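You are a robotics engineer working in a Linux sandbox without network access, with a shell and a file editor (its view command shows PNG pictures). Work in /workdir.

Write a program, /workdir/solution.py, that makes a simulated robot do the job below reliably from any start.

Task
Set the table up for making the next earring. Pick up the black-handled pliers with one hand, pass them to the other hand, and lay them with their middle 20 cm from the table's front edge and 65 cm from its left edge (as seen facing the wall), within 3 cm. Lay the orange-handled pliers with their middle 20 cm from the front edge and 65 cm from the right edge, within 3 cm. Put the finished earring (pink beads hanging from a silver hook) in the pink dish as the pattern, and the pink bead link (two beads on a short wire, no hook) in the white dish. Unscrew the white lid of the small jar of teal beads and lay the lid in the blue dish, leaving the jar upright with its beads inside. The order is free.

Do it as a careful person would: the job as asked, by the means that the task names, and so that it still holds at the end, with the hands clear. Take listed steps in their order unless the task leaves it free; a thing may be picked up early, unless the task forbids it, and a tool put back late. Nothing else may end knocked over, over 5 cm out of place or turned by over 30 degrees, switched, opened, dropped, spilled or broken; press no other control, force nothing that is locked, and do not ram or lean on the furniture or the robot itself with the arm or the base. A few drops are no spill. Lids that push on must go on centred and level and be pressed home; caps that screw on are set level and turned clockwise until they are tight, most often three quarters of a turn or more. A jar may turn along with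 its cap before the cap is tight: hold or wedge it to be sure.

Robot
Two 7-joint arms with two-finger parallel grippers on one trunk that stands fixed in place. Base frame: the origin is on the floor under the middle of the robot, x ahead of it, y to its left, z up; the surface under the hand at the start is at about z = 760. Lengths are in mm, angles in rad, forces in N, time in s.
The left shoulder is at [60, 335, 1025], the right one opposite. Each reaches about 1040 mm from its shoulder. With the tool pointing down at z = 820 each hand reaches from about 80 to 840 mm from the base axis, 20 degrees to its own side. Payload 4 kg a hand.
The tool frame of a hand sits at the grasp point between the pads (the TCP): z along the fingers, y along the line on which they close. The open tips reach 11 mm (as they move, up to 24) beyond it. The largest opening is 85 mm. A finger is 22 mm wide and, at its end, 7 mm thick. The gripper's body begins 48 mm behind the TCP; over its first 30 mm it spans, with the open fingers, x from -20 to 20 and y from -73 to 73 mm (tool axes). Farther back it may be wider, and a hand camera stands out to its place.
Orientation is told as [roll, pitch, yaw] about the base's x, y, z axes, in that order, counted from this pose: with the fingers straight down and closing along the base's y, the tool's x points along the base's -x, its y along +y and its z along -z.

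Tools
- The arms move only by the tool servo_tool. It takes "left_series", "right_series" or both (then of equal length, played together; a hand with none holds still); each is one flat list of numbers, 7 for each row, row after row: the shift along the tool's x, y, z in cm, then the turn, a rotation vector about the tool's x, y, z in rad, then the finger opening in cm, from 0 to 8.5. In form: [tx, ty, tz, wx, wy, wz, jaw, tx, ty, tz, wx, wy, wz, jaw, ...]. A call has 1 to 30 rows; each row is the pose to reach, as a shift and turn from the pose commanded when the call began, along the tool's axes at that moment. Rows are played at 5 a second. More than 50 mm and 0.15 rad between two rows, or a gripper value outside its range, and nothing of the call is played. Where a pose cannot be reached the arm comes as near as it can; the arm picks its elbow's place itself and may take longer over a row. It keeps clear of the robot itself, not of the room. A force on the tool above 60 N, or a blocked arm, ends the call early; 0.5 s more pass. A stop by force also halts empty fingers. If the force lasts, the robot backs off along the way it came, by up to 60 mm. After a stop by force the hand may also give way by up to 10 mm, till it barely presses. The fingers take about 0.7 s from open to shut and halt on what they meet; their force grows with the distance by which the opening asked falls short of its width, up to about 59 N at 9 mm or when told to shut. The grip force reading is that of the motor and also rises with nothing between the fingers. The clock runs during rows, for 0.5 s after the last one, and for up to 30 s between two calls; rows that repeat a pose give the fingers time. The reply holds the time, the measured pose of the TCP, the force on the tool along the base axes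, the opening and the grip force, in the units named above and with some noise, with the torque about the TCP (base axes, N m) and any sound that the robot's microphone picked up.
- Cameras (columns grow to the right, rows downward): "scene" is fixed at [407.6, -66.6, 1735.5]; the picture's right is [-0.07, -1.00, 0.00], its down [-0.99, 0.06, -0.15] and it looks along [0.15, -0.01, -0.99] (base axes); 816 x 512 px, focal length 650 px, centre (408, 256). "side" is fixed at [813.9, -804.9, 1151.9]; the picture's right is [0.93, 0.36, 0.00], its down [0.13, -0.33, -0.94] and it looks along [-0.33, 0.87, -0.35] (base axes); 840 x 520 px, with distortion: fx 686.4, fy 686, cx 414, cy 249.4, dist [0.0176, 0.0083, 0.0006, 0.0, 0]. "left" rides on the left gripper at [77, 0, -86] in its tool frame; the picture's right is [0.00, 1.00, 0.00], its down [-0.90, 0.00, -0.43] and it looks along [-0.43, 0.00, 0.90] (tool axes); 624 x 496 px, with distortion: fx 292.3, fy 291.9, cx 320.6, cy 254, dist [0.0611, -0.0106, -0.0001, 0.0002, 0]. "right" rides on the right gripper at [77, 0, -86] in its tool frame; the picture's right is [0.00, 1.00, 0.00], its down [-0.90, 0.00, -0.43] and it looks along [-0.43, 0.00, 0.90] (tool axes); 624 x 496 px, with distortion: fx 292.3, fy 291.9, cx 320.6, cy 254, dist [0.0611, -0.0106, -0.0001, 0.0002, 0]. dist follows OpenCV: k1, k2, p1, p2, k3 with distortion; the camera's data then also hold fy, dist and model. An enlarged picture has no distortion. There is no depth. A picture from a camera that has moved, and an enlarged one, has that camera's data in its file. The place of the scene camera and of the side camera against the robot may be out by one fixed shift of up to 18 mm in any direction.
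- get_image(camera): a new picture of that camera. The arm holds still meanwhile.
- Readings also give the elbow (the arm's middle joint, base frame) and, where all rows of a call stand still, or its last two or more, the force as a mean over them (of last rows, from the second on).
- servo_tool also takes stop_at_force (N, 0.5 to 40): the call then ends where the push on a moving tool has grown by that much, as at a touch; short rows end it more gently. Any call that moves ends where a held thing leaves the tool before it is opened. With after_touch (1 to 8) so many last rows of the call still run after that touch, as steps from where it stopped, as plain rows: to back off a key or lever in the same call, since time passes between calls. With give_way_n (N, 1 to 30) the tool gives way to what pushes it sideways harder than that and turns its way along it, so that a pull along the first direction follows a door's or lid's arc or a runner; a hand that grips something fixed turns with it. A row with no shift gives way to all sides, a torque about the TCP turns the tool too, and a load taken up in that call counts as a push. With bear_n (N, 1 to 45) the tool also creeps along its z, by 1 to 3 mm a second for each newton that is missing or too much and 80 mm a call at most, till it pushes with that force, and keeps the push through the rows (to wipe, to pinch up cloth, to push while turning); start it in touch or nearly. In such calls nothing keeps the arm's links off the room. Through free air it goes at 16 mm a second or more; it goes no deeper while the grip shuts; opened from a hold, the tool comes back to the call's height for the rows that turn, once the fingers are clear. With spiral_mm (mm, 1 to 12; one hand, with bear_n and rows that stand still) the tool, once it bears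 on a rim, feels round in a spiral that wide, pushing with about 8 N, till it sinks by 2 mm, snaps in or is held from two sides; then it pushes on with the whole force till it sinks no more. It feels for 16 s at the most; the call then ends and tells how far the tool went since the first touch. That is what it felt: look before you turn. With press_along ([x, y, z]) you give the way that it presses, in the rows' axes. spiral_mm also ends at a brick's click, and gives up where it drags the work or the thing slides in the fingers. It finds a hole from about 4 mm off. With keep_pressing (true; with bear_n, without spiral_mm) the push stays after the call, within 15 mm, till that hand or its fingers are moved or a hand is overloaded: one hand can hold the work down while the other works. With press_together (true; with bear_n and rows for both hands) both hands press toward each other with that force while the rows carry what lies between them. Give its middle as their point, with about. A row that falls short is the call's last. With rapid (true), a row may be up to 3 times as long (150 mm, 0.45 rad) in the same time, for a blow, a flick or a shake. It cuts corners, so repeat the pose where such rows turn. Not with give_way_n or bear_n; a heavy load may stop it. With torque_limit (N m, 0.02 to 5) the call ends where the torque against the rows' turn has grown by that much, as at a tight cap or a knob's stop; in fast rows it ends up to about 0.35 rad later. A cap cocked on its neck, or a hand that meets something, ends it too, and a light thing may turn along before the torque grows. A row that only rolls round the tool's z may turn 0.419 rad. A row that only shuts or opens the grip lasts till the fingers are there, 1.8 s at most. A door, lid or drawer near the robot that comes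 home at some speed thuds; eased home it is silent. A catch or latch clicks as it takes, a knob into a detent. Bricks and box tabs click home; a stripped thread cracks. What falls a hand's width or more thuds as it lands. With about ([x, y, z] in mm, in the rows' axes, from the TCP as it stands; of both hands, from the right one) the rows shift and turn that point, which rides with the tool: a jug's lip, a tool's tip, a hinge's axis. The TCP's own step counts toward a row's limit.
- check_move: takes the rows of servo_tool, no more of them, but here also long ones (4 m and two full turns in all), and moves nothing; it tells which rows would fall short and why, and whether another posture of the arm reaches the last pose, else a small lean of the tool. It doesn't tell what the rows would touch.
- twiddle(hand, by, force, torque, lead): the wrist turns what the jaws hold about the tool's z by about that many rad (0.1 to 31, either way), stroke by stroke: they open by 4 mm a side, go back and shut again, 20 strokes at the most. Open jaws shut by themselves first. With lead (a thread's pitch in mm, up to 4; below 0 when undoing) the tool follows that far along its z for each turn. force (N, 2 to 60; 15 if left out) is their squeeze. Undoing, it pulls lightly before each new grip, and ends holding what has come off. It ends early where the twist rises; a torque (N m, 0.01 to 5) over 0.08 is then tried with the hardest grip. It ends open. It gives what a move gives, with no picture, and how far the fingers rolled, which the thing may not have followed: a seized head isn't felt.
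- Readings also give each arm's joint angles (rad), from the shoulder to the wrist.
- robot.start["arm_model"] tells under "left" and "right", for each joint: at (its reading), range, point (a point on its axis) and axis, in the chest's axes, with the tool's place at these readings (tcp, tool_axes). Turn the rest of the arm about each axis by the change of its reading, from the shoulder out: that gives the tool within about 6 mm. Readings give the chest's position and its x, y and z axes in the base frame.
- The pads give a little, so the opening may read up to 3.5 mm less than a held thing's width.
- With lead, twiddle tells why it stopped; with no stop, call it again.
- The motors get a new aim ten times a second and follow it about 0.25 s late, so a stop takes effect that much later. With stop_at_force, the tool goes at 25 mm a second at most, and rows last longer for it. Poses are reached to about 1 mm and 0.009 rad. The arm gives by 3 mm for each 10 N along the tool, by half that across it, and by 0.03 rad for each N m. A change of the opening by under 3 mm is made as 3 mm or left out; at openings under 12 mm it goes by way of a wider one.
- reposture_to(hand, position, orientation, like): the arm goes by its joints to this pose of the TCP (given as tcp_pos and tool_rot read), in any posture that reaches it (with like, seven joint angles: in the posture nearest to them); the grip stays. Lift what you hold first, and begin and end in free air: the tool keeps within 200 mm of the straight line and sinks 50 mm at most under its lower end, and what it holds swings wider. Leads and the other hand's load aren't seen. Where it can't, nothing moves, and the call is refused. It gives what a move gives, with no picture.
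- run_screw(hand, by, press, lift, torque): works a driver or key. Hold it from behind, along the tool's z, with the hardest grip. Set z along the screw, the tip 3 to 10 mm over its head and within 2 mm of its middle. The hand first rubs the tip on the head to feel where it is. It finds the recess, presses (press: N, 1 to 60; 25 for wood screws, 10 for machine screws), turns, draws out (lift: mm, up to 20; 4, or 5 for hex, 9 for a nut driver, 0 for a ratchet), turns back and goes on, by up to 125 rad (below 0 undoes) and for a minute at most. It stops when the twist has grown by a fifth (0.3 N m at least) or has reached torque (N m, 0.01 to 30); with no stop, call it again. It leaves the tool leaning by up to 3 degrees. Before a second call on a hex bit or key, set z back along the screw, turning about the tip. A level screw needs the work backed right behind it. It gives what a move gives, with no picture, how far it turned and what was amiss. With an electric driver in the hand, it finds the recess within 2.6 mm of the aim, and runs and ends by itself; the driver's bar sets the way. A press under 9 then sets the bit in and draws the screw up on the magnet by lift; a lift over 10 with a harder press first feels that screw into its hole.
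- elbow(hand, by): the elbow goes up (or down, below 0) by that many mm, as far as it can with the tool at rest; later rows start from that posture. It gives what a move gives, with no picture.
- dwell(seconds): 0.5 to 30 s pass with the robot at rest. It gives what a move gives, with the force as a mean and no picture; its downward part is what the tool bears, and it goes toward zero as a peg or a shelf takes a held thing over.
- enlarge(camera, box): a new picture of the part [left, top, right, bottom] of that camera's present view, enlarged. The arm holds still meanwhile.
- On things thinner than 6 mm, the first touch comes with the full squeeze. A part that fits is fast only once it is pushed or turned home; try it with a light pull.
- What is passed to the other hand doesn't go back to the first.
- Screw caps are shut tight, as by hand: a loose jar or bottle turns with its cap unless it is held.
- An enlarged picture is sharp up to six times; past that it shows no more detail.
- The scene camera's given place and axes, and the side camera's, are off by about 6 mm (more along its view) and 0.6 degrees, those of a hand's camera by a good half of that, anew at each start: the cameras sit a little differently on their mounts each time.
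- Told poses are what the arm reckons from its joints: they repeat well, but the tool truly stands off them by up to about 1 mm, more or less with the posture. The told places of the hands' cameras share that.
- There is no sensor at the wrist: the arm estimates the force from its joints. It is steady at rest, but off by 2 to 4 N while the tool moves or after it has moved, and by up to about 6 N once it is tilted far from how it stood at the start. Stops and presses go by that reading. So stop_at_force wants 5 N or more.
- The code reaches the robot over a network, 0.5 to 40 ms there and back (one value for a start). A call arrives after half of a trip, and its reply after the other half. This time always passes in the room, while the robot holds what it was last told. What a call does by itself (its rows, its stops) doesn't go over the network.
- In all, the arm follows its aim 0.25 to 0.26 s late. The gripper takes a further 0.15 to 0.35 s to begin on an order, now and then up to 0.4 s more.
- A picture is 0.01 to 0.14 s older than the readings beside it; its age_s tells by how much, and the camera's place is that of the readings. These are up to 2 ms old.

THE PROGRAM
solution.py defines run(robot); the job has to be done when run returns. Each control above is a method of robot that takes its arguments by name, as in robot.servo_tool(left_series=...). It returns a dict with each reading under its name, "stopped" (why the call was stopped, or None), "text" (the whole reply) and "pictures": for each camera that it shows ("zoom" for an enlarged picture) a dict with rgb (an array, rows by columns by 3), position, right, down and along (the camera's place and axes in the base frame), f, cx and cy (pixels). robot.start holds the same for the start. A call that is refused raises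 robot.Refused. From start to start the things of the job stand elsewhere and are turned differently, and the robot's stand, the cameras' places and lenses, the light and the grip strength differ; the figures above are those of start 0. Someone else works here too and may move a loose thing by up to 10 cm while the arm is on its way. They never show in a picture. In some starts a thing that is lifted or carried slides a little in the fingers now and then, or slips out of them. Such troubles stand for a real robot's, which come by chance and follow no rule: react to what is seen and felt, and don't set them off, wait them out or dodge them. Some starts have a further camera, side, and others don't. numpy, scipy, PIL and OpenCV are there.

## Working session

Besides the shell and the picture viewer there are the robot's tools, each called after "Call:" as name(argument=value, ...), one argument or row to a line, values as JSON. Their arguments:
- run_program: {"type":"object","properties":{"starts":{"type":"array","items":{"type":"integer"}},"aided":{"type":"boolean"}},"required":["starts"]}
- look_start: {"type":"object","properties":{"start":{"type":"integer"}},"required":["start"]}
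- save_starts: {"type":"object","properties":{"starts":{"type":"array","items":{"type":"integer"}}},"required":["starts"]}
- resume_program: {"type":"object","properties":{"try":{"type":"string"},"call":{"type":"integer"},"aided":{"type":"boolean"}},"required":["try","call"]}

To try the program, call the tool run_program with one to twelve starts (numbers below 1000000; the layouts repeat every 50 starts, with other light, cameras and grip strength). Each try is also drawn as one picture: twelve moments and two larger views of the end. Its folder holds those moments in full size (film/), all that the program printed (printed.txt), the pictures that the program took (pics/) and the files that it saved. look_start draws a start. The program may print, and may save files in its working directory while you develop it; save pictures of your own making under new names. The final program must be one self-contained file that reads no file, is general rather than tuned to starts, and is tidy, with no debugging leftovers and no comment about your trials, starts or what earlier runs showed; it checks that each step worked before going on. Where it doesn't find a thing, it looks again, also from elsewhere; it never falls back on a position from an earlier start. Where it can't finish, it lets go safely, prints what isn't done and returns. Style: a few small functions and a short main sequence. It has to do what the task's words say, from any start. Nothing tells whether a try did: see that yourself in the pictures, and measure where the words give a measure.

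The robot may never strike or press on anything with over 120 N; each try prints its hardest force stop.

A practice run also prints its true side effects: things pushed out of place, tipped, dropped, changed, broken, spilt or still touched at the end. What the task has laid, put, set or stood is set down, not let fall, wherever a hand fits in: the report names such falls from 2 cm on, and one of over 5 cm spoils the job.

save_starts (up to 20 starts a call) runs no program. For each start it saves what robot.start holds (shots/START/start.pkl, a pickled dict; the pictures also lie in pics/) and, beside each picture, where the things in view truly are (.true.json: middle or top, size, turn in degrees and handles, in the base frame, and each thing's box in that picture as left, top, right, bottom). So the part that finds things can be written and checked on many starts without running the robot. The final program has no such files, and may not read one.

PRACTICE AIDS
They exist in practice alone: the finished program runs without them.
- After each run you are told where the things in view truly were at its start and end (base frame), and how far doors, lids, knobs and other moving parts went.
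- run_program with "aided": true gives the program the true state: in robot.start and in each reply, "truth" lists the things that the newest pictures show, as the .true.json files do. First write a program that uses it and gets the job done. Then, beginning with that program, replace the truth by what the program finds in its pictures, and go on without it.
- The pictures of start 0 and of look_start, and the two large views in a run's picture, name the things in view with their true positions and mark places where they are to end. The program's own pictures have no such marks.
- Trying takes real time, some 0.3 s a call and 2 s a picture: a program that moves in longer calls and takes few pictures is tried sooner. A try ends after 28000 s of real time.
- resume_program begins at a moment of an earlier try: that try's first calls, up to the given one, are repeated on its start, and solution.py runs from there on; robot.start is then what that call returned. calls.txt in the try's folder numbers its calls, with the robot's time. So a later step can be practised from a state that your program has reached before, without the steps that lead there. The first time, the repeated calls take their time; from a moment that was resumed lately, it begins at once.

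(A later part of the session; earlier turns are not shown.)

View /workdir/runs/017_start11/film.png

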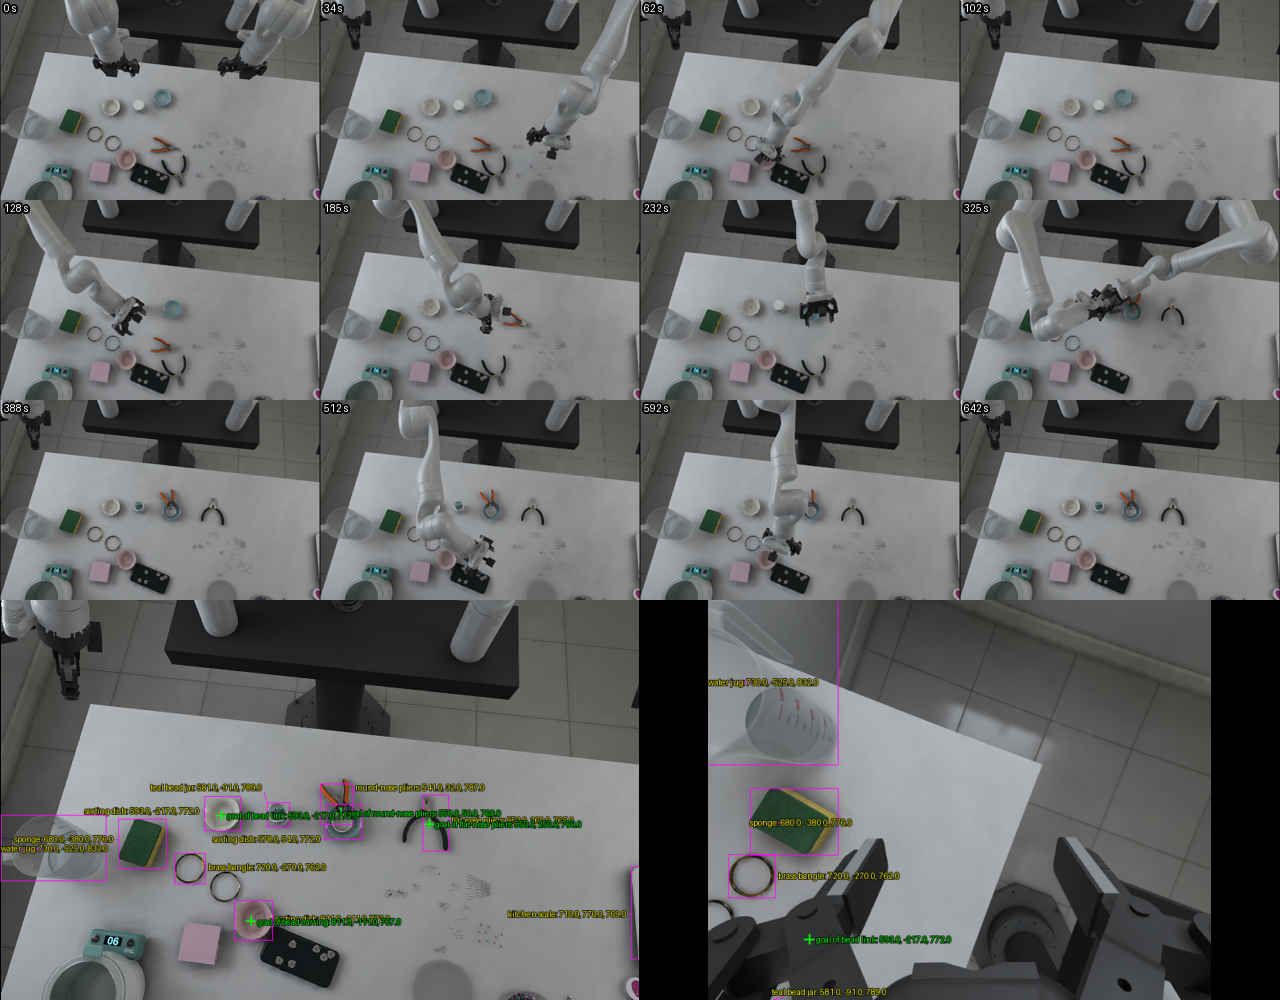

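```bash
cd /workdir && sed -n 420,900p solution.py
```

```text
    return float(np.clip((picture["position"][2] - TABLE) / picture["f"], 0.6, 1.5))


def peaks(view, score, least, apart):
    """The best places of a score map, as indices."""
    tops = np.argwhere((score > least) & (score == ndimage.maximum_filter(score, int(apart / view.cell))))
    return sorted(map(tuple, tops), key=lambda k: -score[k])[:12]


def table_corner(picture, guess, side, radius):
    """The table's front corner on this side: where it is brighter than the floor along both edges."""
    view = View(picture, guess, radius + 150, 1.5, 0)
    light, inner = view.mix(0.33, 0.33, 0.33), ndimage.binary_erosion(view.valid, iterations=6)
    steps = []
    for axis, sign in ((0, 1), (1, -side)):
        step = sign * ndimage.gaussian_filter(light, 1.5, order=np.eye(2, dtype=int)[axis]) * inner
        inward = 1 if axis else -side
        mean = ndimage.uniform_filter1d(np.tanh(step / 0.1), 81, axis=1 - axis, origin=-40 * inward)
        steps.append(np.maximum(mean, 0))
    score = steps[0] * steps[1] * view.near(guess, radius)
    best = np.unravel_index(np.argmax(score), score.shape)
    log('corner', side, view.xy[best].round(1), score[best])  #DEV
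    return view.xy[best] if score[best] > 0.05 else None


def rings(view, radius, least):
    """Circles of this radius, scored by the share of their rim that shows as a sharp edge."""
    tone = blur(view.tone, 0.7)
    slope = cv2.Sobel(tone, cv2.CV_32F, 0, 1) + 1j * cv2.Sobel(tone, cv2.CV_32F, 1, 0)
    inner = ndimage.binary_erosion(view.valid, iterations=4)
    if not inner.any():
        return []
    energy = (np.abs(slope) ** 2).sum(2)
    window = int(5 / view.cell) | 3
    crest = energy - ndimage.minimum_filter(energy, window)
    crest /= ndimage.maximum_filter(energy, window) + 3 * np.median(energy[inner]) + 0.002
    edges = (slope ** 2).sum(2) / (energy + 1e-9) * np.sqrt(crest) * inner
    span = np.arange(-int(radius / view.cell) - 3, int(radius / view.cell) + 4) * view.cell
    offsets = span[:, None] + 1j * span
    rim = np.exp(-((np.abs(offsets) - radius) / max(view.cell, 1.0)) ** 2)
    kernel = rim * np.exp(2j * np.angle(offsets)) / rim.sum()
    score = sum(cv2.filter2D(np.float32(part(edges)), -1, np.float32(part(kernel)), borderType=cv2.BORDER_CONSTANT)
                for part in (np.real, np.imag))
    return [Seen(view.xy[k], 0.0, score[k]) for k in peaks(view, score, least, radius)]


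def glaze(view, xy, inner, outer):
    """The colour of a pale, ring-shaped patch: pink, blue, white or None."""
    tones = view.tone[view.near(xy, outer) & ~view.near(xy, inner) & view.valid]
    if len(tones) < 30 or np.percentile(tones.max(1), 12) < -0.75:
        return None
    red, green, blue = np.median(tones, 0)
    if DEBUG: print('     glaze', xy, np.round([red - green, blue - red, green, np.percentile(tones.max(1), 12)], 2))  #DEV
    if abs(red - green) < 0.07:
        return "white" if abs(blue - red) < 0.17 else None
    return "pink" if 0.07 < red - green < 0.35 else "blue" if blue - red > 0.07 else None


def find_dishes(picture, centre, radius):
    view = View(picture, centre, radius, grain(picture), DISH_HEIGHT)
    return [(f"{glaze(view, ring.xy, 28, 38)} dish", ring) for ring in rings(view, DISH_RADIUS, 0.42)]


def find_lids(picture, centre, radius, height):
    """White discs of the lid's size whose top is even and not in deep shade."""
    view = View(picture, centre, radius, grain(picture), height)
    light = blur(view.mix(0.33, 0.33, 0.33), 1 / view.cell)
    tops = [(ring, light[view.near(ring.xy, 18)]) for ring in rings(view, LID_RADIUS, 0.33 if height > 30 else 0.45)]
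    return [ring for ring, top in tops if glaze(view, ring.xy, 0, 19) == "white" and top.std() - 0.2 * top.mean() < 0.07]


def shows_teal(picture, xy):
    """Whether teal beads are seen in the lower half of a jar that stands here."""
    foot = above(xy + 17 * unit(np.arange(12) * np.pi / 6).T, 3)
    jar = uncovered(picture, [np.r_[foot, foot + 30 * UP]]) == 0
    tones = np.log(blur(picture["rgb"], 0.7)[jar] + 8) - table_tone(picture["rgb"][picture["free"] > 0])
    return np.sum((tones @ [-1, 0.5, 0.5] > 0.055) & (tones[:, 1] < -0.1)) > 0.04 * len(tones)


def pliers_marks(kind):
    """Points on the handles (weight above 0) and beside them (below 0)."""
    handle = PLIERS[kind].handle
    across = np.gradient(handle, axis=0) @ [[0, 1], [-1, 0]]
    across /= np.linalg.norm(across, axis=1, keepdims=True)
    offsets, weights = (0, -2.5, 2.5, -8, 8, -12, 12), (1 / 3,) * 3 + (-1 / 4,) * 4
    points = np.concatenate([handle + offset * across for offset in offsets])
    return np.concatenate([points, points * [1, -1]]), np.tile(np.repeat(weights, len(handle)), 2) / (2 * len(handle))


def handle_colour(view, kind):
    *mix, least = PLIERS[kind].colour
    return np.clip((view.mix(*mix) - least) / 0.4, 0, 1)


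def fit_pliers(view, kind, xy, yaw):
    """The pliers' pose, starting from a rough one."""
    points, weights = pliers_marks(kind)
    evidence, pose = handle_colour(view, kind), np.r_[xy, 50 * yaw]
    for sigma in (4.0, 1.2):
        image = blur(evidence, sigma / view.cell)
        fit = minimize(lambda p: -view.sample(image, placed(points, p[:2], p[2] / 50)) @ weights, pose,
                       method="Nelder-Mead", options=dict(initial_simplex=pose + sigma * np.eye(4, 3), xatol=0.05))
        pose = fit.x
    return Seen(pose[:2], wrap(pose[2] / 50), -fit.fun)


def find_pliers(picture, centre, radius, kind):
    view = View(picture, centre, radius, 2.5, 7)
    evidence = blur(handle_colour(view, kind), 0.8)
    points, weights = pliers_marks(kind)
    yaws, scores = np.linspace(-np.pi, np.pi, 48, endpoint=False), []
    for yaw in yaws:
        kernel = np.zeros((65, 65), np.float32)
        np.add.at(kernel, tuple(np.rint(placed(points + [50, 0], 0, yaw) / view.cell + 32).astype(int).T), weights)
        scores.append(cv2.filter2D(evidence, -1, kernel, borderType=cv2.BORDER_CONSTANT))
    best, fine = yaws[np.argmax(scores, 0)], View(picture, centre, radius, grain(picture), 7)
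    fits = [fit_pliers(fine, kind, view.xy[k] + 50 * unit(best[k]), best[k])
            for k in peaks(view, np.max(scores, 0), 0.25, 50)[:4]]
    return sorted((f for f in fits if f.score > 0.58), key=lambda f: -f.score)


def pinkness(view):
    """How much pinker than its surroundings each place is."""
    pink, stride = view.mix(0.5, -1, 0.5), max(int(2 / view.cell), 1)
    ground = ndimage.median_filter(pink[::stride, ::stride], int(18 / (stride * view.cell)) | 1)
    return pink - cv2.resize(ground, pink.shape[::-1])


def pink_specks(picture, centre, radius):
    """Places that may be two pink beads side by side on plain ground, the likeliest first."""
    view = View(picture, centre, radius, 1.0, 3)
    pink = blur(pinkness(view), 1.0) * (blur(view.mix(0, -1, 1), 1.5) > -0.03)
    pair = np.max([np.minimum(view.sample(pink, view.xy + 3 * unit(a)), view.sample(pink, view.xy - 3 * unit(a)))
                   for a in np.arange(6) * np.pi / 6], 0)
    mottled = blur(np.abs(view.tone - blur(view.tone, 3)).max(2) > 0.1, 11)
    plain = np.clip(6 * ((0.55 if grain(picture) < 1.2 else 0.33) - mottled), 0, 1)
    score = np.minimum(blur(pair, 0.7), pink * 1.5) * plain
    return [Seen(view.xy[k], 0.0, score[k]) for k in peaks(view, score, 0.03, 16)]


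def bead_pairs(picture, centre):
    """Earrings and links in a close picture; an earring's yaw points from its beads to its hinge."""
    view = View(picture, centre, 42, 0.2, 2.8)
    pink = blur(pinkness(view), 2)
    beads = ndimage.binary_closing(ndimage.binary_opening(pink > 0.09, iterations=3), iterations=5)
    light = view.mix(0.33, 0.33, 0.33)
    wire = np.clip(blur(np.abs(blur(light, 0.8) - blur(light, 4)), 3) / 0.05 - 0.3, 0, 1)
    wire *= ndimage.binary_erosion(view.valid, iterations=10) & ~ndimage.binary_dilation(beads, iterations=5)
    hue = blur(view.tone - light[..., None], 3)
    motley = np.abs(hue - blur(hue, 15)).max(2) > 0.04
    labels, count = ndimage.label(ndimage.binary_dilation(beads, iterations=7))
    found = []
    for label in range(1, count + 1):
        cells = view.xy[beads & (labels == label)]
        if len(cells) < 100:
            continue
        spread, axes = np.linalg.eigh(np.cov(cells.T))
        width, length = np.sqrt(spread)
        if DEBUG: print('     blob', cells.mean(0), len(cells) * .04, width, length)  #DEV
        if not (0.8 < width < 1.9 and 2.5 < length < 4.1):
            continue
        xy, axis = cells.mean(0), bearing(axes[:, 1])
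        loops = view.sample(wire, placed(list(itertools.product((-9, -8, 8, 9), (-1, 1))), xy, axis)).mean()
        if DEBUG: print('     loops', loops)  #DEV
        if loops < 0.25 or motley[view.near(xy, 24) & ~view.near(xy, 8)].mean() > 0.25:
            continue
        score, yaw = max((view.sample(wire, placed(HOOK * [1, flip], xy + 8 * unit(yaw), yaw + fold)).mean(), yaw)
                         for yaw in (axis, axis + np.pi) for flip in (1, -1) for fold in np.arange(-2.2, 2.2, 0.04))
        found.append(("earring" if score > 0.5 else "link", Seen(xy, wrap(yaw), score)))
    return found


def recognise(name, picture, centre, radius):
    """Where the thing may be in this picture, the likeliest place first."""
    if name in PLIERS:
        return find_pliers(picture, centre, radius, name)
    if name in DISHES:
        return [seen for kind, seen in find_dishes(picture, centre, radius) if kind == name]
    if name in BEADS:
        return pink_specks(picture, centre, radius)
    return find_lids(picture, centre, radius, JAR_HEIGHT if name == "jar" else LID_HEIGHT)


# ---------------------------------------------------------------- the table and what is on it

CARRY = 85.0
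CAMERA, SIGHT = np.array([77.0, 0.0, -86.0]), np.array([-0.174, 0.0, 0.985])
# Places to search, from the table's left and front edges: a grid, then a wider one between its points.
SEARCH = [*itertools.product((640, 860, 420, 1080), (180, 390, 600)),
          *itertools.product((1190, 970, 750, 530, 310), (490, 280))]


def sight_pose(point, axes):
    """The pose at carrying height from which the hand's camera sees the point just past the fingers."""
    ray, camera = axes @ SIGHT, axes @ CAMERA
    return point + ray * (CARRY + 25 + camera[2]) / ray[2] - camera, axes


def disc(radius):
    return cv2.getStructuringElement(cv2.MORPH_ELLIPSE, (2 * radius + 1,) * 2)


class Ground:
    """A map, in cells of 1 mm, of how high the things seen by the hands' cameras may be."""
    ORIGIN = np.array([-400, -1400])

    def __init__(self):
        self.heights = np.zeros((2000, 2800), np.uint8)

    def patch(self, centre, radius):
        x, y = np.rint(centre[:2]).astype(int) - self.ORIGIN
        return self.heights[x - radius:x + radius + 1, y - radius:y + radius + 1]

    def note(self, picture, centre, rounds):
        view = View(picture, np.rint(centre), 170, 1.0, 3)
        inner = ndimage.binary_erosion(view.valid, iterations=5)
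        tone = np.where(view.valid[..., None], view.tone, 0)
        marks = np.abs(tone - blur(tone, 2)).max(2) > 0.07
        coloured = np.uint8(np.ptp(blur(tone, 1), axis=2) > 0.25) & (tone.max(2) > -0.9)
        bulky = cv2.morphologyEx(coloured, cv2.MORPH_OPEN, disc(9))
        heights = np.max([4 * marks, 12 * (coloured | (tone.max(2) < -0.9)), 65 * bulky], 0)
        for xy in rounds:
            heights[view.near(xy, DISH_RADIUS + 6)] = 0
        self.patch(centre, 170)[inner] = heights[inner]

    def erase(self, points):
        for xy in points:
            self.patch(xy, 6)[:] = 0

    def crowding(self, centre, places):
        """A function that tells how much a set of points near `centre` gets in the way of things."""
        guess = self.patch(centre, 260).astype(np.float32)
        corner = np.rint(centre[:2]) - 260
        xy = corner + np.moveaxis(np.indices(guess.shape), 0, -1)
        sure = np.minimum(guess, 20)
        for name, seen in places.items():
            r = np.linalg.norm(xy - seen.xy, axis=-1)
            if name in DISHES:
                sure[r < 41] = np.interp(r[r < 41], [25, 38], [DISH_FLOOR, DISH_HEIGHT])
            elif name == "jar":
                sure[r < 24] = JAR_HEIGHT
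        layers = np.stack([cv2.dilate(image, disc(margin)) for image, margin in
                           ((sure, 1), (sure, 4), (sure, 10), (guess, 6))], -1)

        def cost(points):
            points = points[points[:, 2] < TABLE + 70]
            x, y = np.clip(np.rint(points[:, :2] - corner).astype(int), 0, 520).T
            depth = (layers[x, y] - np.maximum(points[:, 2:] - TABLE, 0)).max(0, initial=0)
            return np.minimum(depth / 8, 1) @ [3.0, 0.8, 0.2, 0.3]
        return cost


class Bench:
    """The robot at its table, and where the things were last seen."""

    def __init__(self, robot):
        readings = dict(robot.start)
        self.robot = robot
        self.arms = [Arm(robot, name, readings) for name in ("left", "right")]
        self.ground = Ground()
        self.corners, self.places, self.history, self.stock = {}, {}, {}, {}
        self.blocked, self.fruitless = [], Counter()

    def other(self, arm):
        return self.arms[arm is self.arms[0]]

    def table_point(self, from_front, from_side, side):
        """The point this far from the front edge and from the left (1) or right (-1) edge."""
        inward = bearing(self.corners[-side] - self.corners[side])
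        return self.corners[side] + from_side * unit(inward) + from_front * unit(inward + side * np.pi / 2)

    def withdraw(self, arm):
        """Frees an empty hand from whatever is between its fingers and lifts it."""
        if arm.load is None and arm.read("grip_force") > 3:
            arm.grip(min(arm.read("opening") + 14, OPEN))
        if arm.position[2] < TABLE + CARRY + 10:
            arm.rise(TABLE + CARRY + 25 - arm.position[2])

    def park(self, arm):
        position = np.array([430.0, 50 + 520 * arm.side, 1040])
        if np.linalg.norm(arm.position - position) > 20:
            self.withdraw(arm)
            arm.jaw = arm.jaw if arm.load else OPEN
            arm.travel(position, attitude(1.2 * arm.side, 0.44))

    def bring(self, arm, pose, then=()):
        """Makes way for this arm and brings it to a pose over the table."""
        self.park(self.other(arm))
        self.withdraw(arm)
        arm.jaw = arm.jaw if arm.load else OPEN
        arm.travel(*pose, then=then)

    def picture(self, arm, enlarged=None):
        """What the hand's camera sees, or the part `enlarged` of that; the hands are masked out."""
        if enlarged is None:
            picture = self.robot.get_image(camera=arm.name)["pictures"][arm.name]
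        else:
            picture = self.robot.enlarge(camera=arm.name, box=[int(b) for b in enlarged])["pictures"]["zoom"]
        picture = remount(picture, arm.mount)
        solids = arm.solids()[:13] + self.other(arm).solids() + carried_solids(arm)
        picture = dict(picture, free=uncovered(picture, solids))
        keep(picture)  #DEV
        return picture

    def close_up(self, arm, picture, point, size):
        """An enlarged picture of `size` round a point of the hand's present picture."""
        half = size * picture["f"] / ((point - picture["position"]) @ picture["along"]) * np.array([0.63, 0.5])
        centre = np.clip(project(picture, point), half, picture["rgb"].shape[1::-1] - half)
        return self.picture(arm, [*(centre - half), *(centre + half)])

    def glance(self, arm, xy):
        """Takes a picture and notes the dishes and the clutter round `xy`."""
        picture = self.picture(arm)
        dishes = [(name, seen) for name, seen in find_dishes(picture, xy, 190) if name in DISHES]
        self.places.update(dishes[::-1])
        self.ground.note(picture, xy, [seen.xy for _, seen in dishes])
        log('glance', arm.name, xy.round(), [(n, s.xy.round(1).tolist(), round(float(s.score), 2)) for n, s in dishes])  #DEV
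        return picture

    def look_pose(self, arm, xy, least_tilt, aside):
        """A pose to look from; toward the back, where tall things stand, the hand leans in from the front."""
        if xy[0] > self.corners[1][0] + 520:
            least_tilt, aside = max(least_tilt, 0.55), 0.0
        options = itertools.product((0, 0.6, -0.6, 1.2, -1.2, 1.8, -1.8), (0.35, 0.55, 0.75, 0.95, 1.1))
        for turn, tilt in sorted(options, key=lambda option: 0.2 * abs(option[0] - aside) + option[1]):
            pose = arm.ducked(*sight_pose(above(xy, 0), attitude(arm.outward(xy) + turn, tilt)))
            if tilt >= least_tilt and arm.posture(*pose)[1] > 0.12:
                return pose
        return None

    def look(self, xy, arms=None, least_tilt=0.0, aside=0.0):
        """Brings the handiest camera over a place, if need be turned `aside`; gives its arm."""
        def effort(arm):
            return np.linalg.norm(arm.shoulder[:2] - xy) - 150 * (arm.position[2] < 1020)

        for arm in sorted(arms or self.arms, key=effort):
            pose = self.look_pose(arm, xy, least_tilt, aside)
            if pose:
                self.bring(arm, pose)
                return arm
        return None

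    def spot(self, arm, name, xy):
        """The thing, if the hand's camera shows it from where it is."""
        picture = self.glance(arm, xy)
        found = recognise(name, picture, xy, 190)
        if name in BEADS:
            specks = [s for s in found if s.score > 0.085 or s.score > 0.04 and np.linalg.norm(s.xy - xy) < 12]
            found = self.tell_beads(arm, picture, name, sorted(specks, key=lambda s: np.linalg.norm(s.xy - xy)))
        elif name == "jar":
            # Glare on the glass can hide the beads, so it also counts where an earlier view put the jar.
            found = [seen for seen in found if shows_teal(picture, seen.xy)
                     or name in self.places and np.linalg.norm(seen.xy - self.places[name].xy) < 30]
        log('spot', name, [(s.xy.round(1).tolist(), round(np.degrees(s.yaw)), round(float(s.score), 2)) for s in found])  #DEV
        if found:
            self.places[name] = found[0]
        return found[0] if found else None

    def tell_beads(self, arm, picture, name, specks):
        """Enlarges the specks till one is the thing; once the other pair of beads is sorted, any pair left is."""
        filled = [self.places[dish].xy for other, dish in BEADS.items()
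                  if other != name and other in self.history and dish in self.places]
        for speck in [s for s in specks if all(np.linalg.norm(s.xy - xy) > DISH_RADIUS for xy in filled)][:4]:
            pairs = bead_pairs(self.close_up(arm, picture, above(speck.xy, 3), 76), speck.xy)
            pairs = {name if filled else kind: seen for kind, seen in pairs
                     if all(np.linalg.norm(seen.xy - xy) > DISH_RADIUS for xy in filled)}
            self.places.update(pairs)
            if name in pairs:
                return [pairs[name]]
        return []

    def overview(self, names):
        """Where the fixed camera suggests these things are, with the empty hands out of its way."""
        for arm in self.arms:
            if arm.load is None:
                self.park(arm)
        picture = self.robot.get_image(camera="scene")["pictures"]["scene"]
        keep(picture)  #DEV
        return {name: recognise(name, picture, self.table_point(380, 750, 1), 560) for name in names}

    def leads(self, name):
        """Places to look for a thing: where it was, where the fixed camera suggests, then all over."""
        if name in self.places:
            yield self.places[name].xy
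        if self.fruitless[name] < 3:
            for seen in self.overview([name])[name][:4]:
                yield seen.xy
            for from_side, from_front in SEARCH:
                yield self.table_point(from_front, from_side, 1)

    def find(self, name, arms=None):
        """Looks at the thing from close by, in each new search from another side; gives the arm that is over it."""
        for xy in self.leads(name):
            for _ in range(3):
                arm = self.look(xy, arms, 0.75 * (name == "jar"), aside=(0, 0.6, -0.6)[self.fruitless[name] % 3])
                seen = arm and self.spot(arm, name, xy)
                if not seen:
                    break
                if np.linalg.norm(seen.xy - xy) < 60:
                    return arm
                xy = seen.xy
        self.places.pop(name, None)
        self.fruitless[name] += 1
        raise Trouble(f"the {name} was not found")


def calibrate(bench, arm, corner):
    """Checks the hand's camera against its fingertips, seen before bare table; gives a picture of the corner."""
    axes = attitude(arm.side * np.pi / 2, 0.44)
    for from_front, from_side in ((135, 70), (135, 150), (160, 230), (135, 70)):
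        arm.travel(above(corner + [from_front, -from_side * arm.side], 235) - axes @ CAMERA, axes)
        picture, opening = bench.picture(arm), float(arm.read("opening"))
        tips = {side: bench.close_up(arm, picture, arm.position + arm.axes @ [0, side * opening / 2, 11], 34)
                for side in (-1, 1)}
        mount = fit_mount(tips, arm.position, arm.axes, opening)
        log('mount', mount)  #DEV
        if np.all(np.abs(mount) < [10, 10, 20, 0.025]):
            arm.mount = mount
            break
    return remount(picture, arm.mount)


def take_stock(bench, names):
    stock = {name: found[0] for name, found in bench.overview(names).items() if found}
    log('stock', {n: s.xy.round().tolist() for n, s in stock.items()})  #DEV
    return stock


def survey(bench):
    """Measures the table's front corners with the hands' cameras, and takes stock of the things."""
    for arm in bench.arms:
        bench.park(arm)
    for arm in bench.arms:
        arm.mount = np.zeros(4)
        rough = table_corner(bench.picture(arm), np.array([300.0, 50 + 750 * arm.side]), arm.side, 220)
        if rough is None:
            raise Trouble("the table's corner was not found")
        exact = table_corner(calibrate(bench, arm, rough), rough, arm.side, 40)
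        bench.corners[arm.side] = rough if exact is None else exact
        bench.park(arm)
    for arm in bench.arms:
        arm.cabinet = bench.table_point(CABINET_FRONT, 750, 1)[0]
    bench.places.update(take_stock(bench, [*DISHES, *PLIERS, "jar"]))
    return True


# ---------------------------------------------------------------- taking and putting

# A way to hold a thing: the pads' lowest corner in the thing's own frame, the hand's heading against the
# thing's yaw, its tilt, the width between the pads, and the opening with which the hand comes and goes.
Hold = namedtuple("Hold", "corner turn tilt width opening")
# A hand with such a hold, with the thing at `xy`, turned by `yaw` and `lift` over the table.
Plan = namedtuple("Plan", "cost arm hold xy yaw lift")
YAWS = np.linspace(-np.pi, np.pi, 24, endpoint=False)


def hand_pose(hold, xy, yaw, lift):
    axes = attitude(yaw + hold.turn, hold.tilt)
    corner = above(placed(hold.corner[:2], xy, yaw), lift + hold.corner[2])
    return corner - axes @ [-11, 0, tip_reach(hold.width)], axes


def bead_holds(name):
    """Beads are taken by the one away from the hook, just ahead of the pads' corner; the steeper, the surer."""
    tilts = np.arange(0.15, 1.0, 0.1)
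    leans = list(zip(tilts, np.interp(tilts, [0.15, 0.35, 0.55, 0.95], [4.5, 2.5, 1.5, 0.8])))
    for end, skew in itertools.product((0, np.pi), (0, 0.25, -0.25, 0.5, -0.5, 0.75, -0.75)):
        for tilt, ahead in leans + [(0.0, 17.0 if name == "earring" and not end else 5.0)]:
            corner = (*([-3, 0] - ahead * unit(end + skew)), 0)
            yield 0.5 * tilt + 3 * tilt ** 2 + 1.2 * abs(skew), Hold(corner, end + skew, tilt, 5.7, 14 + 10 * abs(skew))


def handle_hold(name, side, index, toward_nose, tilt, depth=0.0):
    """Pliers are taken by one handle."""
    handle = PLIERS[name].handle * [1, side] - [0, side * (name == "orange pliers")]
    turn = bearing(handle[index - 1] - handle[index + 1]) + np.pi * (not toward_nose)
    return Hold((*(handle[index] - (0.75 - tilt) * 15 * unit(turn)), -depth), turn, tilt, 10.0, 26.0)


def pliers_holds(name):
    for side, index, toward_nose, tilt in itertools.product((1, -1), (8, 10), (True, False), (0.3, 0.55, 0.75)):
```

```bash
cd /workdir && sed -n 900,1361p solution.py
```

```text
    for side, index, toward_nose, tilt in itertools.product((1, -1), (8, 10), (True, False), (0.3, 0.55, 0.75)):
        yield 0.4 * tilt, handle_hold(name, side, index, toward_nose, tilt)


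def outline(name):
    """Points that cover a thing, in its own plane."""
    if name in PLIERS:
        half = along([(PLIERS[name].nose, 5), (0, 0), *PLIERS[name].handle], 40)
        lines = np.concatenate([half, half * [1, -1]])
    else:
        lines = np.concatenate([unit(YAWS).T * radius for radius in (6, 17)])
    return np.concatenate([lines + 5 * unit(angle) for angle in YAWS[::4]])


def carried_solids(arm):
    if arm.load is None:
        return []
    name, hold = arm.load
    position, axes = hand_pose(hold, np.zeros(2), 0.0, 0.0)
    cube = np.array(list(itertools.product((-5, 5), (-5, 5), (-3, 14))))
    points = above(outline(name), 0)[:, None] + cube
    return list(arm.position + (points - position) @ axes @ arm.axes.T)


def approach(plan):
    """The poses to look from, to hover at and to work at."""
    position, axes = hand_pose(*plan[2:])
    point = above(placed(plan.hold.corner[:2], plan.xy, plan.yaw), plan.lift)
    sight = sight_pose(point, attitude(plan.yaw + plan.hold.turn, min(plan.hold.tilt, 0.75)))
    return plan.arm.ducked(*sight), plan.arm.ducked(position + CARRY * UP, axes), (position, axes)


def choose(bench, plans, inertia):
    """The cheapest plan within reach, counting what the hand would come near and how far it has to turn."""
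    crowding = bench.ground.crowding(plans[0].xy, bench.places)
    points = {opening: box_points(hand_boxes(opening), 7).reshape(-1, 3) for opening in {p.hold.opening for p in plans}}

    def cost(plan):
        position, axes = hand_pose(*plan[2:])
        heading = plan.yaw + plan.hold.turn
        awkward = 0.08 * wrap(heading - plan.arm.outward(position)) ** 2
        sight = approach(plan)[0]
        shift = inertia * (not alike(sight, plan.arm.pose)) + min(np.linalg.norm(sight[0] - plan.arm.position) / 2000, 0.2)
        blocked = 2 * sum(alike((position, axes), pose) for pose in bench.blocked)
        return plan.cost + awkward + shift + blocked + crowding(position + points[plan.hold.opening] @ axes.T)

    for plan in sorted((p._replace(cost=cost(p)) for p in plans), key=lambda p: p.cost):
        position, axes = hand_pose(*plan[2:])
        clear = np.allclose(plan.arm.ducked(position + 20 * UP, axes)[0][:2], position[:2])
        if clear and all(plan.arm.posture(*pose)[1] > 0.12 for pose in approach(plan)):
            log('plan %.2f' % plan.cost, plan.arm.name, np.round(plan.hold.corner, 1), np.round(plan.hold[1:], 2), np.round(plan.xy, 1), round(np.degrees(plan.yaw)))  #DEV
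            return plan
    raise Trouble("no way to reach it")


def line_up(bench, plans, watched):
    """Plans, looks again from the planned approach, and plans anew, till the plan stands; then hovers."""
    for attempt in range(5):
        plan = choose(bench, plans(), inertia=0.6 * attempt)
        sight, hover, work = approach(plan)
        if attempt and alike(sight, plan.arm.pose):
            plan.arm.jaw = plan.arm.jaw if plan.arm.load else plan.hold.opening
            plan.arm.travel(*hover, then=[work])
            return plan
        bench.bring(plan.arm, sight, then=[hover, work])
        if watched is None:
            bench.glance(plan.arm, plan.xy)
        elif not bench.spot(plan.arm, watched, bench.places[watched].xy):
            bench.find(watched, [plan.arm] if plan.arm.load else None)
    raise Trouble("things keep moving")


def close_on(arm, width):
    arm.grip(max(width - 9, 2.5))
    if not arm.holds(width):
        raise Trouble("the fingers closed on nothing")


def pick(bench, name, holds, arm_costs):
    """Takes the thing from the table; gives the arm that has it."""
    def plans():
        seen = bench.places[name]
        return [Plan(cost + extra, arm, hold, seen.xy, seen.yaw, 0.0)
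                for cost, hold in holds for arm, extra in arm_costs.items()]

    plan = line_up(bench, plans, name)
    arm, hold = plan.arm, plan.hold
    growth = tip_reach(hold.width) - tip_reach(hold.opening)
    height = arm.lower(hand_pose(*plan[2:])[0] - growth * UP)
    if height > 2:
        bench.blocked.append(hand_pose(*plan[2:]))
    if height > 14:
        raise Trouble("something is in the way")
    arm.rise(growth + 0.3)
    close_on(arm, hold.width)
    arm.load = (name, hold)
    bench.ground.erase(placed(outline(name), plan.xy, plan.yaw))
    arm.rise(CARRY)
    return arm


def release(bench, plan):
    arm, (name, _) = plan.arm, plan.arm.load
    arm.load = None
    arm.grip(plan.hold.opening)
    bench.places[name] = Seen(plan.xy, plan.yaw, 1.0)
    arm.rise(CARRY)


def set_down(bench, plan):
    """Lowers the load till it touches and lets go; a push would squeeze beads out, so they stop just short."""
    name, position = plan.arm.load[0], hand_pose(*plan[2:])[0]
    dangling = 16 * (name == "earring")
    if plan.arm.lower(position, 6 + dangling, 3.4 if name in BEADS else -6) > 12 + dangling:
        raise Trouble("something is in the way")
    plan.arm.rise(0.6)
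    release(bench, plan)


def miss(name, xy, yaw, goal):
    """How far the thing's middle is from the goal, at the most."""
    middles = PLIERS[name].middles if name in PLIERS else [(0, 0)]
    return np.linalg.norm(placed(middles, xy, yaw) - goal, axis=1).max()


def layings(bench, name, goal, slack):
    """Poses (cost, xy, yaw) that bring the thing's middle to within `slack` of the goal."""
    crowding = bench.ground.crowding(goal, bench.places)
    middle, points = PLIERS[name].middles.mean(0) if name in PLIERS else np.zeros(2), outline(name)
    for yaw, *offset in itertools.product(YAWS, *[np.linspace(-slack, slack, 11)] * 2):
        xy = goal + placed(offset - middle, 0, yaw)
        share = miss(name, xy, yaw, goal) / slack
        if share <= 1:
            yield 0.7 * share ** 3 + 2 * crowding(above(placed(points, xy, yaw), 0)), xy, yaw


def lay(bench, arm, goal, slack, dearest=np.inf):
    """Lays the arm's load on free table at the goal."""
    name, hold = arm.load
    hold, lift = hold._replace(opening=hold.width + 9), max(-hold.corner[2], 0)
    plan = line_up(bench, lambda: [Plan(cost, arm, hold, xy, yaw, lift)
                                   for cost, xy, yaw in layings(bench, name, goal, slack)], None)
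    if plan.cost > dearest:
        raise Trouble("with this hold there is no room for the hand")
    set_down(bench, plan)


def set_aside(bench, arm):
    """Lays the arm's load where both hands can reach it."""
    lay(bench, arm, bench.table_point(260, 760, 1), 90)


def over_dish(bench, arm, dish, lift, middle=(0, 0)):
    """Brings the arm's load over the middle of a dish."""
    _, hold = arm.load
    holds = [hold._replace(tilt=tilt) for tilt in {hold.tilt, 0.15, 0.35, 0.55, 0.75}]
    return line_up(bench, lambda: [
        Plan(2 * abs(h.tilt - hold.tilt), arm, h, bench.places[dish].xy - placed(middle, 0, yaw), yaw, lift)
        for h in holds for yaw in YAWS], dish)


# ---------------------------------------------------------------- the steps
# Each step first looks whether its part of the job stands done and says so; if not, it makes one try.

SLACK, DISH_CLEARANCE = 22.0, 65.0


def in_dish(bench, arm, dish):
    """Whether two pink beads lie in the dish under this arm's camera."""
    xy = bench.places[dish].xy
    pairs = bead_pairs(bench.close_up(arm, bench.picture(arm), above(xy, DISH_FLOOR), 90), xy)
    log('in dish', [(n, (s.xy - xy).round(1).tolist(), round(float(s.score), 2)) for n, s in pairs])  #DEV
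    return any(np.linalg.norm(seen.xy - xy) < 30 for _, seen in pairs)


def sort_beads(bench, name):
    dish = BEADS[name]
    if name in bench.history and in_dish(bench, bench.find(dish), dish):
        return True
    bench.history.pop(name, None)
    if dish not in bench.places:
        bench.find(dish)
    bench.find(name)
    if np.linalg.norm(bench.places[name].xy - bench.places[dish].xy) < 30:
        bench.history[name] = "sorted"
        return True

    def reaches(arm):
        xy = bench.places[dish].xy
        return any(all(arm.posture(above(xy, height), attitude(arm.outward(xy), tilt))[1] > 0.15 for height in (20, 150))
                   for tilt in (0.15, 0.35, 0.75))

    arm = pick(bench, name, list(bead_holds(name)), {arm: 0 if reaches(arm) else 3 for arm in bench.arms})
    if not reaches(arm):
        set_aside(bench, arm)
        return False
    set_down(bench, over_dish(bench, arm, dish, DISH_FLOOR, middle=(5 * (name == "earring"), 0)))
    bench.history[name] = "sorted"
    return False


def slide_dish(bench, dish, goal):
    """Draws an empty dish a little away from a goal, with the fingertips inside it."""
    hold = Hold((-11, 0, 8), 0, 0.0, 20, 20)
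    xy = bench.places[dish].xy
    distance = min(DISH_CLEARANCE + 15 - np.linalg.norm(xy - goal), 44)
    crowding = bench.ground.crowding(xy, {n: s for n, s in bench.places.items() if n != dish})
    rim = above(DISH_RADIUS * unit(YAWS).T, 0)

    def cost(yaw):
        end = xy + distance * unit(yaw)
        return crowding(rim + [*end, 0]) - np.linalg.norm(end - goal) / 10

    way = min(YAWS, key=cost)
    plan = line_up(bench, lambda: [Plan(0, arm, hold._replace(tilt=0.2), bench.places[dish].xy, yaw, 0.0)
                                   for arm in bench.arms for yaw in (way, way + np.pi)], dish)
    if np.linalg.norm(plan.xy - xy) > 8:
        return
    arm, (position, _) = plan.arm, hand_pose(*plan[2:])
    arm.move(position + 30 * UP)
    if arm.move(position, step=3, stop_at_force=6):
        raise Trouble("something is in the dish")
    bench.history[dish] = "slid"
    arm.move(position + np.r_[(distance + 11) * unit(way), 0], step=4)
    arm.move(position + np.r_[distance * unit(way), 0])
    arm.rise(CARRY)
    bench.find(dish)


def make_room(bench, goal):
    """Looks at the goal, and slides a dish that stands on it just far enough."""
    bench.glance(bench.look(goal), goal)
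    for dish in DISHES:
        if dish in bench.places and dish not in bench.history:
            if np.linalg.norm(bench.places[dish].xy - goal) < DISH_CLEARANCE:
                slide_dish(bench, dish, goal)


def hand_over(bench, giver):
    """The other hand takes the pliers by their free handle, in the air; gives that hand's arm."""
    name, given = giver.load
    taker, lift = bench.other(giver), CARRY
    hold = handle_hold(name, -np.sign(given.corner[1]), 5, False, 0.65, depth=3)._replace(opening=32.0)
    place = bench.table_point(230, 750, 1)

    def room(yaw):
        xy = place - placed(PLIERS[name].middles[0], 0, yaw)
        poses = [(giver, hand_pose(given, xy, yaw, lift))] + [(taker, p) for p in approach(Plan(0, taker, hold, xy, yaw, lift))]
        return min(arm.posture(*pose)[1] for arm, pose in poses) - 0.1 * abs(wrap(yaw + giver.side * np.pi / 2))

    yaw = max(YAWS, key=room)
    xy = place - placed(PLIERS[name].middles[0], 0, yaw)
    bench.bring(giver, hand_pose(given, xy, yaw, lift))
    sight, hover, work = approach(Plan(0, taker, hold, xy, yaw, lift))
    taker.travel(*sight, then=[hover, work])
    seen = fit_pliers(View(bench.picture(taker), place, 110, 0.6, lift + 7), name, xy, yaw)
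    log('in hand', (seen.xy - xy).round(1), np.degrees(wrap(seen.yaw - yaw)).round(1), seen.score)  #DEV
    if seen.score < 0.35 or not giver.holds(given.width):
        raise Trouble("the pliers are not where the hand should have them")
    position, axes = hand_pose(hold, seen.xy, seen.yaw, lift)
    taker.jaw = hold.opening
    taker.move(position + 45 * (UP - axes[:, 2]) / 2, axes)
    if taker.move(position, step=4, stop_at_force=6):
        raise Trouble("the second hand met something")
    close_on(taker, hold.width)
    giver.load, taker.load = None, (name, hold)
    bench.history[name] = taker
    giver.grip(given.opening)
    giver.move(giver.position - 70 * giver.axes[:, 2])
    return taker


def lay_pliers(bench, name, side, passing=False):
    goal = bench.table_point(200, 650, side)
    taker = bench.history.get(name)
    if taker:
        bench.find(name)
        seen = bench.places[name]
        log('pliers off by', miss(name, seen.xy, seen.yaw, goal))  #DEV
        if miss(name, seen.xy, seen.yaw, goal) < SLACK + 3:
            return True
    make_room(bench, goal)
    bench.find(name)
    if passing and not taker:
        holds = [(0, handle_hold(name, handle, index, True, 0.75)) for handle in (1, -1) for index in (11, 12)]
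        giver = pick(bench, name, holds, {bench.arms[1]: 0, bench.arms[0]: 1})
        lay(bench, hand_over(bench, giver), goal, SLACK, dearest=4.2)
    else:
        arms = [taker] if passing else bench.arms
        arm = pick(bench, name, list(pliers_holds(name)), {arm: 0.2 * (arm.side != side) for arm in arms})
        bench.history[name] = arm
        lay(bench, arm, goal, SLACK)
    return False


JAR_HOLD = Hold((-5.5, 0, 2), 0, 0.95, 46.0, 66.0)
LID_HOLD = Hold((-2, 0, 3), 0, 0.6, 45.0, 57.0)
STROKE = np.linspace(-0.5, 0.5, 10)


def hold_jar(bench):
    """One hand takes the jar low down, from a side that leaves the other hand room to turn the lid."""
    def turnable(arm, xy, yaw):
        plans = [Plan(0, arm, LID_HOLD, xy, yaw + np.pi + turn, JAR_HEIGHT - LID_HEIGHT) for turn in STROKE[::3]]
        return min(arm.posture(*pose)[1] for plan in plans for pose in approach(plan)[1:]) > 0.1

    def plans():
        xy = bench.places["jar"].xy
        return [Plan(0 if turnable(bench.other(arm), xy, yaw) else 20, arm, JAR_HOLD, xy, yaw, 0.0)
                for arm in bench.arms for yaw in YAWS]

    plan = line_up(bench, plans, "jar")
    if plan.arm.move(hand_pose(*plan[2:])[0], step=4.5, stop_at_force=6):
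        raise Trouble("something is in the way")
    close_on(plan.arm, JAR_HOLD.width)
    return plan


def unscrew(bench):
    """Turns the lid stroke by stroke till a light pull lifts it; gives the arm that then has it."""
    held = hold_jar(bench)
    arm, middle, lift = bench.other(held.arm), held.yaw + np.pi, JAR_HEIGHT - LID_HEIGHT

    def stroke(xy, lift):
        return [hand_pose(LID_HOLD, xy, middle + turn, lift) for turn in STROKE]

    sight = sight_pose(above(held.xy, lift), attitude(middle, LID_HOLD.tilt))
    arm.travel(*sight, then=stroke(held.xy, lift)[::3])
    picture = bench.picture(arm)
    lids = [seen for seen in find_lids(dict(picture, free=np.ones_like(picture["free"])), held.xy, 45, JAR_HEIGHT)
            if np.linalg.norm(seen.xy - held.xy) < 12]
    log('lid', [((s.xy - held.xy).round(1), s.score) for s in lids])  #DEV
    if not lids:
        raise Trouble("the lid is not where it should be")
    position, axes = stroke(lids[0].xy, lift)[0]
    arm.jaw = LID_HOLD.opening
    arm.move(position + 35 * UP, axes)
    if arm.move(position, step=4, stop_at_force=6):
        raise Trouble("the hand met something over the lid")
    for count in range(24):
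        poses = stroke(lids[0].xy, lift + 0.4 * count)
        close_on(arm, LID_HOLD.width)
        offset = arm.position - poses[0][0]
        arm.play([(position + offset, axes, arm.jaw) for position, axes in poses[1:]])
        if not arm.move(arm.position + 14 * UP, step=1.5, stop_at_force=8) and arm.holds(LID_HOLD.width):
            arm.load = ("lid", LID_HOLD)
            bench.history["jar"] = "open"
            arm.move(arm.position + 20 * UP - 30 * arm.axes[:, 2])
            arm.move(*sight)
            return arm
        arm.grip(LID_HOLD.opening)
        arm.play([(position, axes, arm.jaw) for position, axes in poses[::-1]])
    raise Trouble("the lid does not come off")


def lid_in_dish(bench, arm):
    xy = bench.places["blue dish"].xy
    picture = bench.picture(arm)
    lids = find_lids(picture, xy, 45, DISH_FLOOR + LID_HEIGHT)
    log('lid in dish', [((s.xy - xy).round(1), s.score) for s in lids])  #DEV
    return any(np.linalg.norm(seen.xy - xy) < 20 for seen in lids)


def move_lid(bench):
    if "jar" in bench.history:
        if lid_in_dish(bench, bench.find("blue dish")):
            return True
        jar = bench.places["jar"].xy
        if bench.spot(bench.look(jar, least_tilt=0.75), "jar", jar):
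            del bench.history["jar"]
    if "jar" in bench.history:
        bench.find("lid")
        holds = [(tilt, Hold((*(-(2 if tilt > 0.5 else 7) * unit(turn)), 0), turn, tilt, 45.0, 57.0))
                 for turn in YAWS for tilt in (0.3, 0.6)]
        arm = pick(bench, "lid", holds, dict.fromkeys(bench.arms, 0))
    else:
        bench.find("blue dish")
        bench.find("jar")
        arm = unscrew(bench)
    plan = over_dish(bench, arm, "blue dish", DISH_FLOOR + 12)
    arm.lower(hand_pose(*plan[2:])[0])
    release(bench, plan._replace(hold=plan.hold._replace(opening=50.0)))
    return False


STEPS = {
    "put the earring in the pink dish": lambda bench: sort_beads(bench, "earring"),
    "put the bead link in the white dish": lambda bench: sort_beads(bench, "link"),
    "lay the orange pliers": lambda bench: lay_pliers(bench, "orange pliers", -1),
    "pass and lay the black pliers": lambda bench: lay_pliers(bench, "black pliers", 1, passing=True),
    "unscrew the lid and lay it in the blue dish": move_lid}


# ---------------------------------------------------------------- the job

def clear_hands(bench):
    """Sets down whatever is still held and brings both hands out of the way."""
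    for arm in sorted(bench.arms, key=lambda arm: -arm.position[2]):
        if arm.load and arm.holds(arm.load[1].width):
            set_aside(bench, arm)
        elif arm.load:
            bench.places[arm.load[0]] = Seen(arm.position[:2], 0.0, 0.0)
        arm.load = None
        bench.park(arm)
    return True


def let_go(bench):
    """The last resort: a load goes straight down till something bears it, and is left there."""
    for arm in bench.arms:
        if arm.load:
            arm.play(arm.line(above(arm.position, 0), arm.axes, 4.0), stop_at_force=6)
        arm.load = None
        bench.withdraw(arm)


def attempt(bench, step):
    try:
        return step(bench)
    except (Trouble, bench.robot.Refused) as trouble:
        log('TROUBLE', trouble)  #DEV
        print('trouble:', str(trouble)[:60])  #DEV
        return None


def free_hands(bench):
    if not any(attempt(bench, clear_hands) for _ in range(3)):
        attempt(bench, let_go)


def persist(bench, step):
    """Repeats a step till it finds its part done; after a trouble the hands are freed first."""
    for _ in range(7):
        done = attempt(bench, step)
        if done:
            return True
        if done is None:
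            free_hands(bench)
    return False


def at_rest(bench):
    """Whether the dishes and the pliers lie as they did when this was last asked."""
    before, bench.stock = bench.stock, take_stock(bench, [*DISHES, *PLIERS])
    return bool(before) and all(
        np.linalg.norm(seen.xy - before[name].xy) < 5 and abs(wrap(seen.yaw - before[name].yaw)) < 0.1
        for name, seen in bench.stock.items() if name in before)


def run(robot):
    bench, undone = Bench(robot), list(STEPS)
    if persist(bench, survey):
        # Later rounds check that all still stands and mend what doesn't, till nothing moves during one.
        for _ in range(4):
            undone = [name for name, step in STEPS.items()
                      if (not ONLY or any(word in name for word in ONLY)) and not log('=====', name)  #DEV
                      if not persist(bench, step)]
            if attempt(bench, at_rest):
                break
    free_hands(bench)
    for name in undone:
        print("Not done:", name)
```

```bash
cd /workdir/dev && cat brief.sh lg.sh; ./brief.sh 017_start11 "orange" | head -120
```

```text
#!/bin/bash
# brief.sh RUN section : plans, grips, touches and troubles only
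/workdir/dev/lg.sh $1 "$2" | grep -E "^(=====|plan|TROUBLE|repost|lid|spot|in |pliers|room)|TOUCH|stopped|jaw [0-9.]+ ([1-9][0-9]|[5-9])" | sed -E 's/ T \[[^]]*\]//; s/stopped in row/row/; s/; the commanded.*//' | awk '{k=$0; if($0~/jaw/){split($0,a,"jaw "); k=int(a[2]) $2} if(k!=p||$0~/TOUCH|row/)print; p=k}' | cut -c1-${C:-130}
#!/bin/bash
# lg.sh RUNDIR-glob section-regex [lines]
f=$(ls -d /workdir/runs/$1/log.txt | head -1)
awk -v pat="$2" '/^=====/{on=($0~pat)} on||pat=="" {print}' $f | sed -E 's/\[ +/[/g; s/ +\]/]/g; s/ +/ /g; s/\. / /g; s/\.\]/]/g; s/stopped in row ([0-9]+) \([a-z ]+\): the force on the tool changed by as much as was asked.*got/TOUCH \1/' | cut -c1-${W:-190}
===== lay the orange pliers
plan 0.17 right [-11 0 8] [0 0.2 20 20] [524 4.8] 60
spot blue dish [([522.9, 4.5], 0, 0.61)]
plan 0.16 right [-11 0 8] [0 0.2 20 20] [522.9 4.5] 60
spot blue dish [([569.1, 55.1], 0, 0.44)]
spot blue dish [([570.5, 55.7], 0, 0.62)]
spot orange pliers [([740.3, 73.1], 86, 0.89)]
plan 0.65 right [-54.3 23.8 -0] [-0.36 0.55 10 26] [740.3 73.1] 86
spot orange pliers [([740.2, 74.2], 86, 0.87)]
plan 0.51 right [-66.8 27.1 -0] [-0.24 0.3 10 26] [740.2 74.2] 86
 135.1 right [709.1 12.1 785.7] [-0.5 -0.5 5.4] [73 17 0] F [-0.8 1.2 1.4] jaw 25.5 0.0 [0.69 1.08 0.59] TOUCH 17 
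 137.7 right [709.4 12 786.1] [0.2 -0.1 0.4] [73 17 0] F [-0.6 1 0.2] jaw 11.7 47.8 [0.69 1.08 0.59] 
plan 8.22 right [-66.8 27.1 -0] [-0.24 0.3 10 19] [568.2 61] 15
 143.2 right [421 68.8 869.3] [-0.5 0.8 -0.7] [1 17 0] F [1.4 -1.3 0.4] jaw 11.7 48.4 [0.43 0.73 -1.26] 
plan 8.35 right [-66.8 27.1 -0] [-0.24 0.3 10 19] [558.6 63] 15
 145.8 right [490.1 71.9 871] [-0.3 -0 -0.5] [2 17 -0] F [-0.6 0.7 -0.5] jaw 11.7 48.3 [0.4 0.79 -1.11] 
 148.6 right [491.1 72.5 808.3] [0.7 0.6 27.5] [1 18 -0] F [1.4 0.6 1.5] jaw 11.7 48.6 [0.43 0.65 -1.18] TOUCH 7 
TROUBLE something is in the way
plan 0.10 right [-66.8 27.1 -0] [-0.24 0.3 10 19] [619.8 200.5] 75
 151.3 right [490.8 71.6 869.5] [-0.3 -0.9 -0.5] [2 17 -0] F [-1.8 0.1 -0.2] jaw 11.7 48.3 [0.39 0.79 -1.1] 
plan 0.06 right [-66.8 27.1 -0] [-0.24 0.3 10 19] [619.8 200.5] 75
 156.4 right [577.7 145.9 871.4] [-0.2 0 -0.1] [61 17 -0] F [-1.3 -0.5 -0.1] jaw 11.7 48.7 [0.44 0.94 0.11] 
 161.4 right [578 145.5 786.1] [0.1 -0.4 5.3] [61 17 0] F [0.3 -0.2 2.2] jaw 11.7 48.7 [0.5 0.78 0.08] TOUCH 17 
spot orange pliers [([618.3, 199.7], 77, 0.89)]
pliers off by 143.15940528094805
spot orange pliers [([618.4, 199.1], 77, 0.89)]
plan 0.77 right [-66.8 -27.1 -0] [0.24 0.3 10 26] [618.4 199.1] 77
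spot orange pliers [([618.6, 201.9], 76, 0.88)]
plan 0.63 right [-63.2 -26.2 -0] [0.24 0.55 10 26] [618.6 201.9] 76
 193.0 right [629 131 785.8] [-0.2 -0 5.5] [90 32 0] F [-0.3 1.3 2] jaw 26.1 0.1 [0.24 0.77 1] TOUCH 17 
 195.6 right [629.1 131 787] [0.1 0 0.2] [90 32 0] F [-0.1 1.6 0.9] jaw 11.1 43.3 [0.24 0.77 1] 
plan 8.84 right [-63.2 -26.2 -0] [0.24 0.55 10 19] [566.1 55.8] 0
 200.9 right [398.3 2.3 869.8] [1.1 -1.8 -0.2] [14 32 -0] F [1.6 -1.2 0.1] jaw 11.1 42.8 [-0.23 0.14 -0.5] 
plan 8.71 right [-63.2 -26.2 -0] [0.24 0.55 10 19] [566.1 55.8] 0
 203.7 right [499.5 28.9 870.9] [-0.2 0.1 -0.6] [14 31 0] F [0.7 -0.7 -0.1] jaw 11.1 43.1 [-0.15 0.23 -0.45] 
 207.5 right [499.6 29.9 791.8] [-0.1 1.1 11] [14 32 1] F [-1 0.3 0.8] jaw 11.1 44.2 [-0.19 0.01 -0.46] TOUCH 12 
spot orange pliers [([572.7, 64.9], 6, 0.88)]
pliers off by 12.60408566638975
===== lay the orange pliers
spot orange pliers [([561.3, 54.0], 24, 0.88)]
pliers off by 18.42396668318989
```

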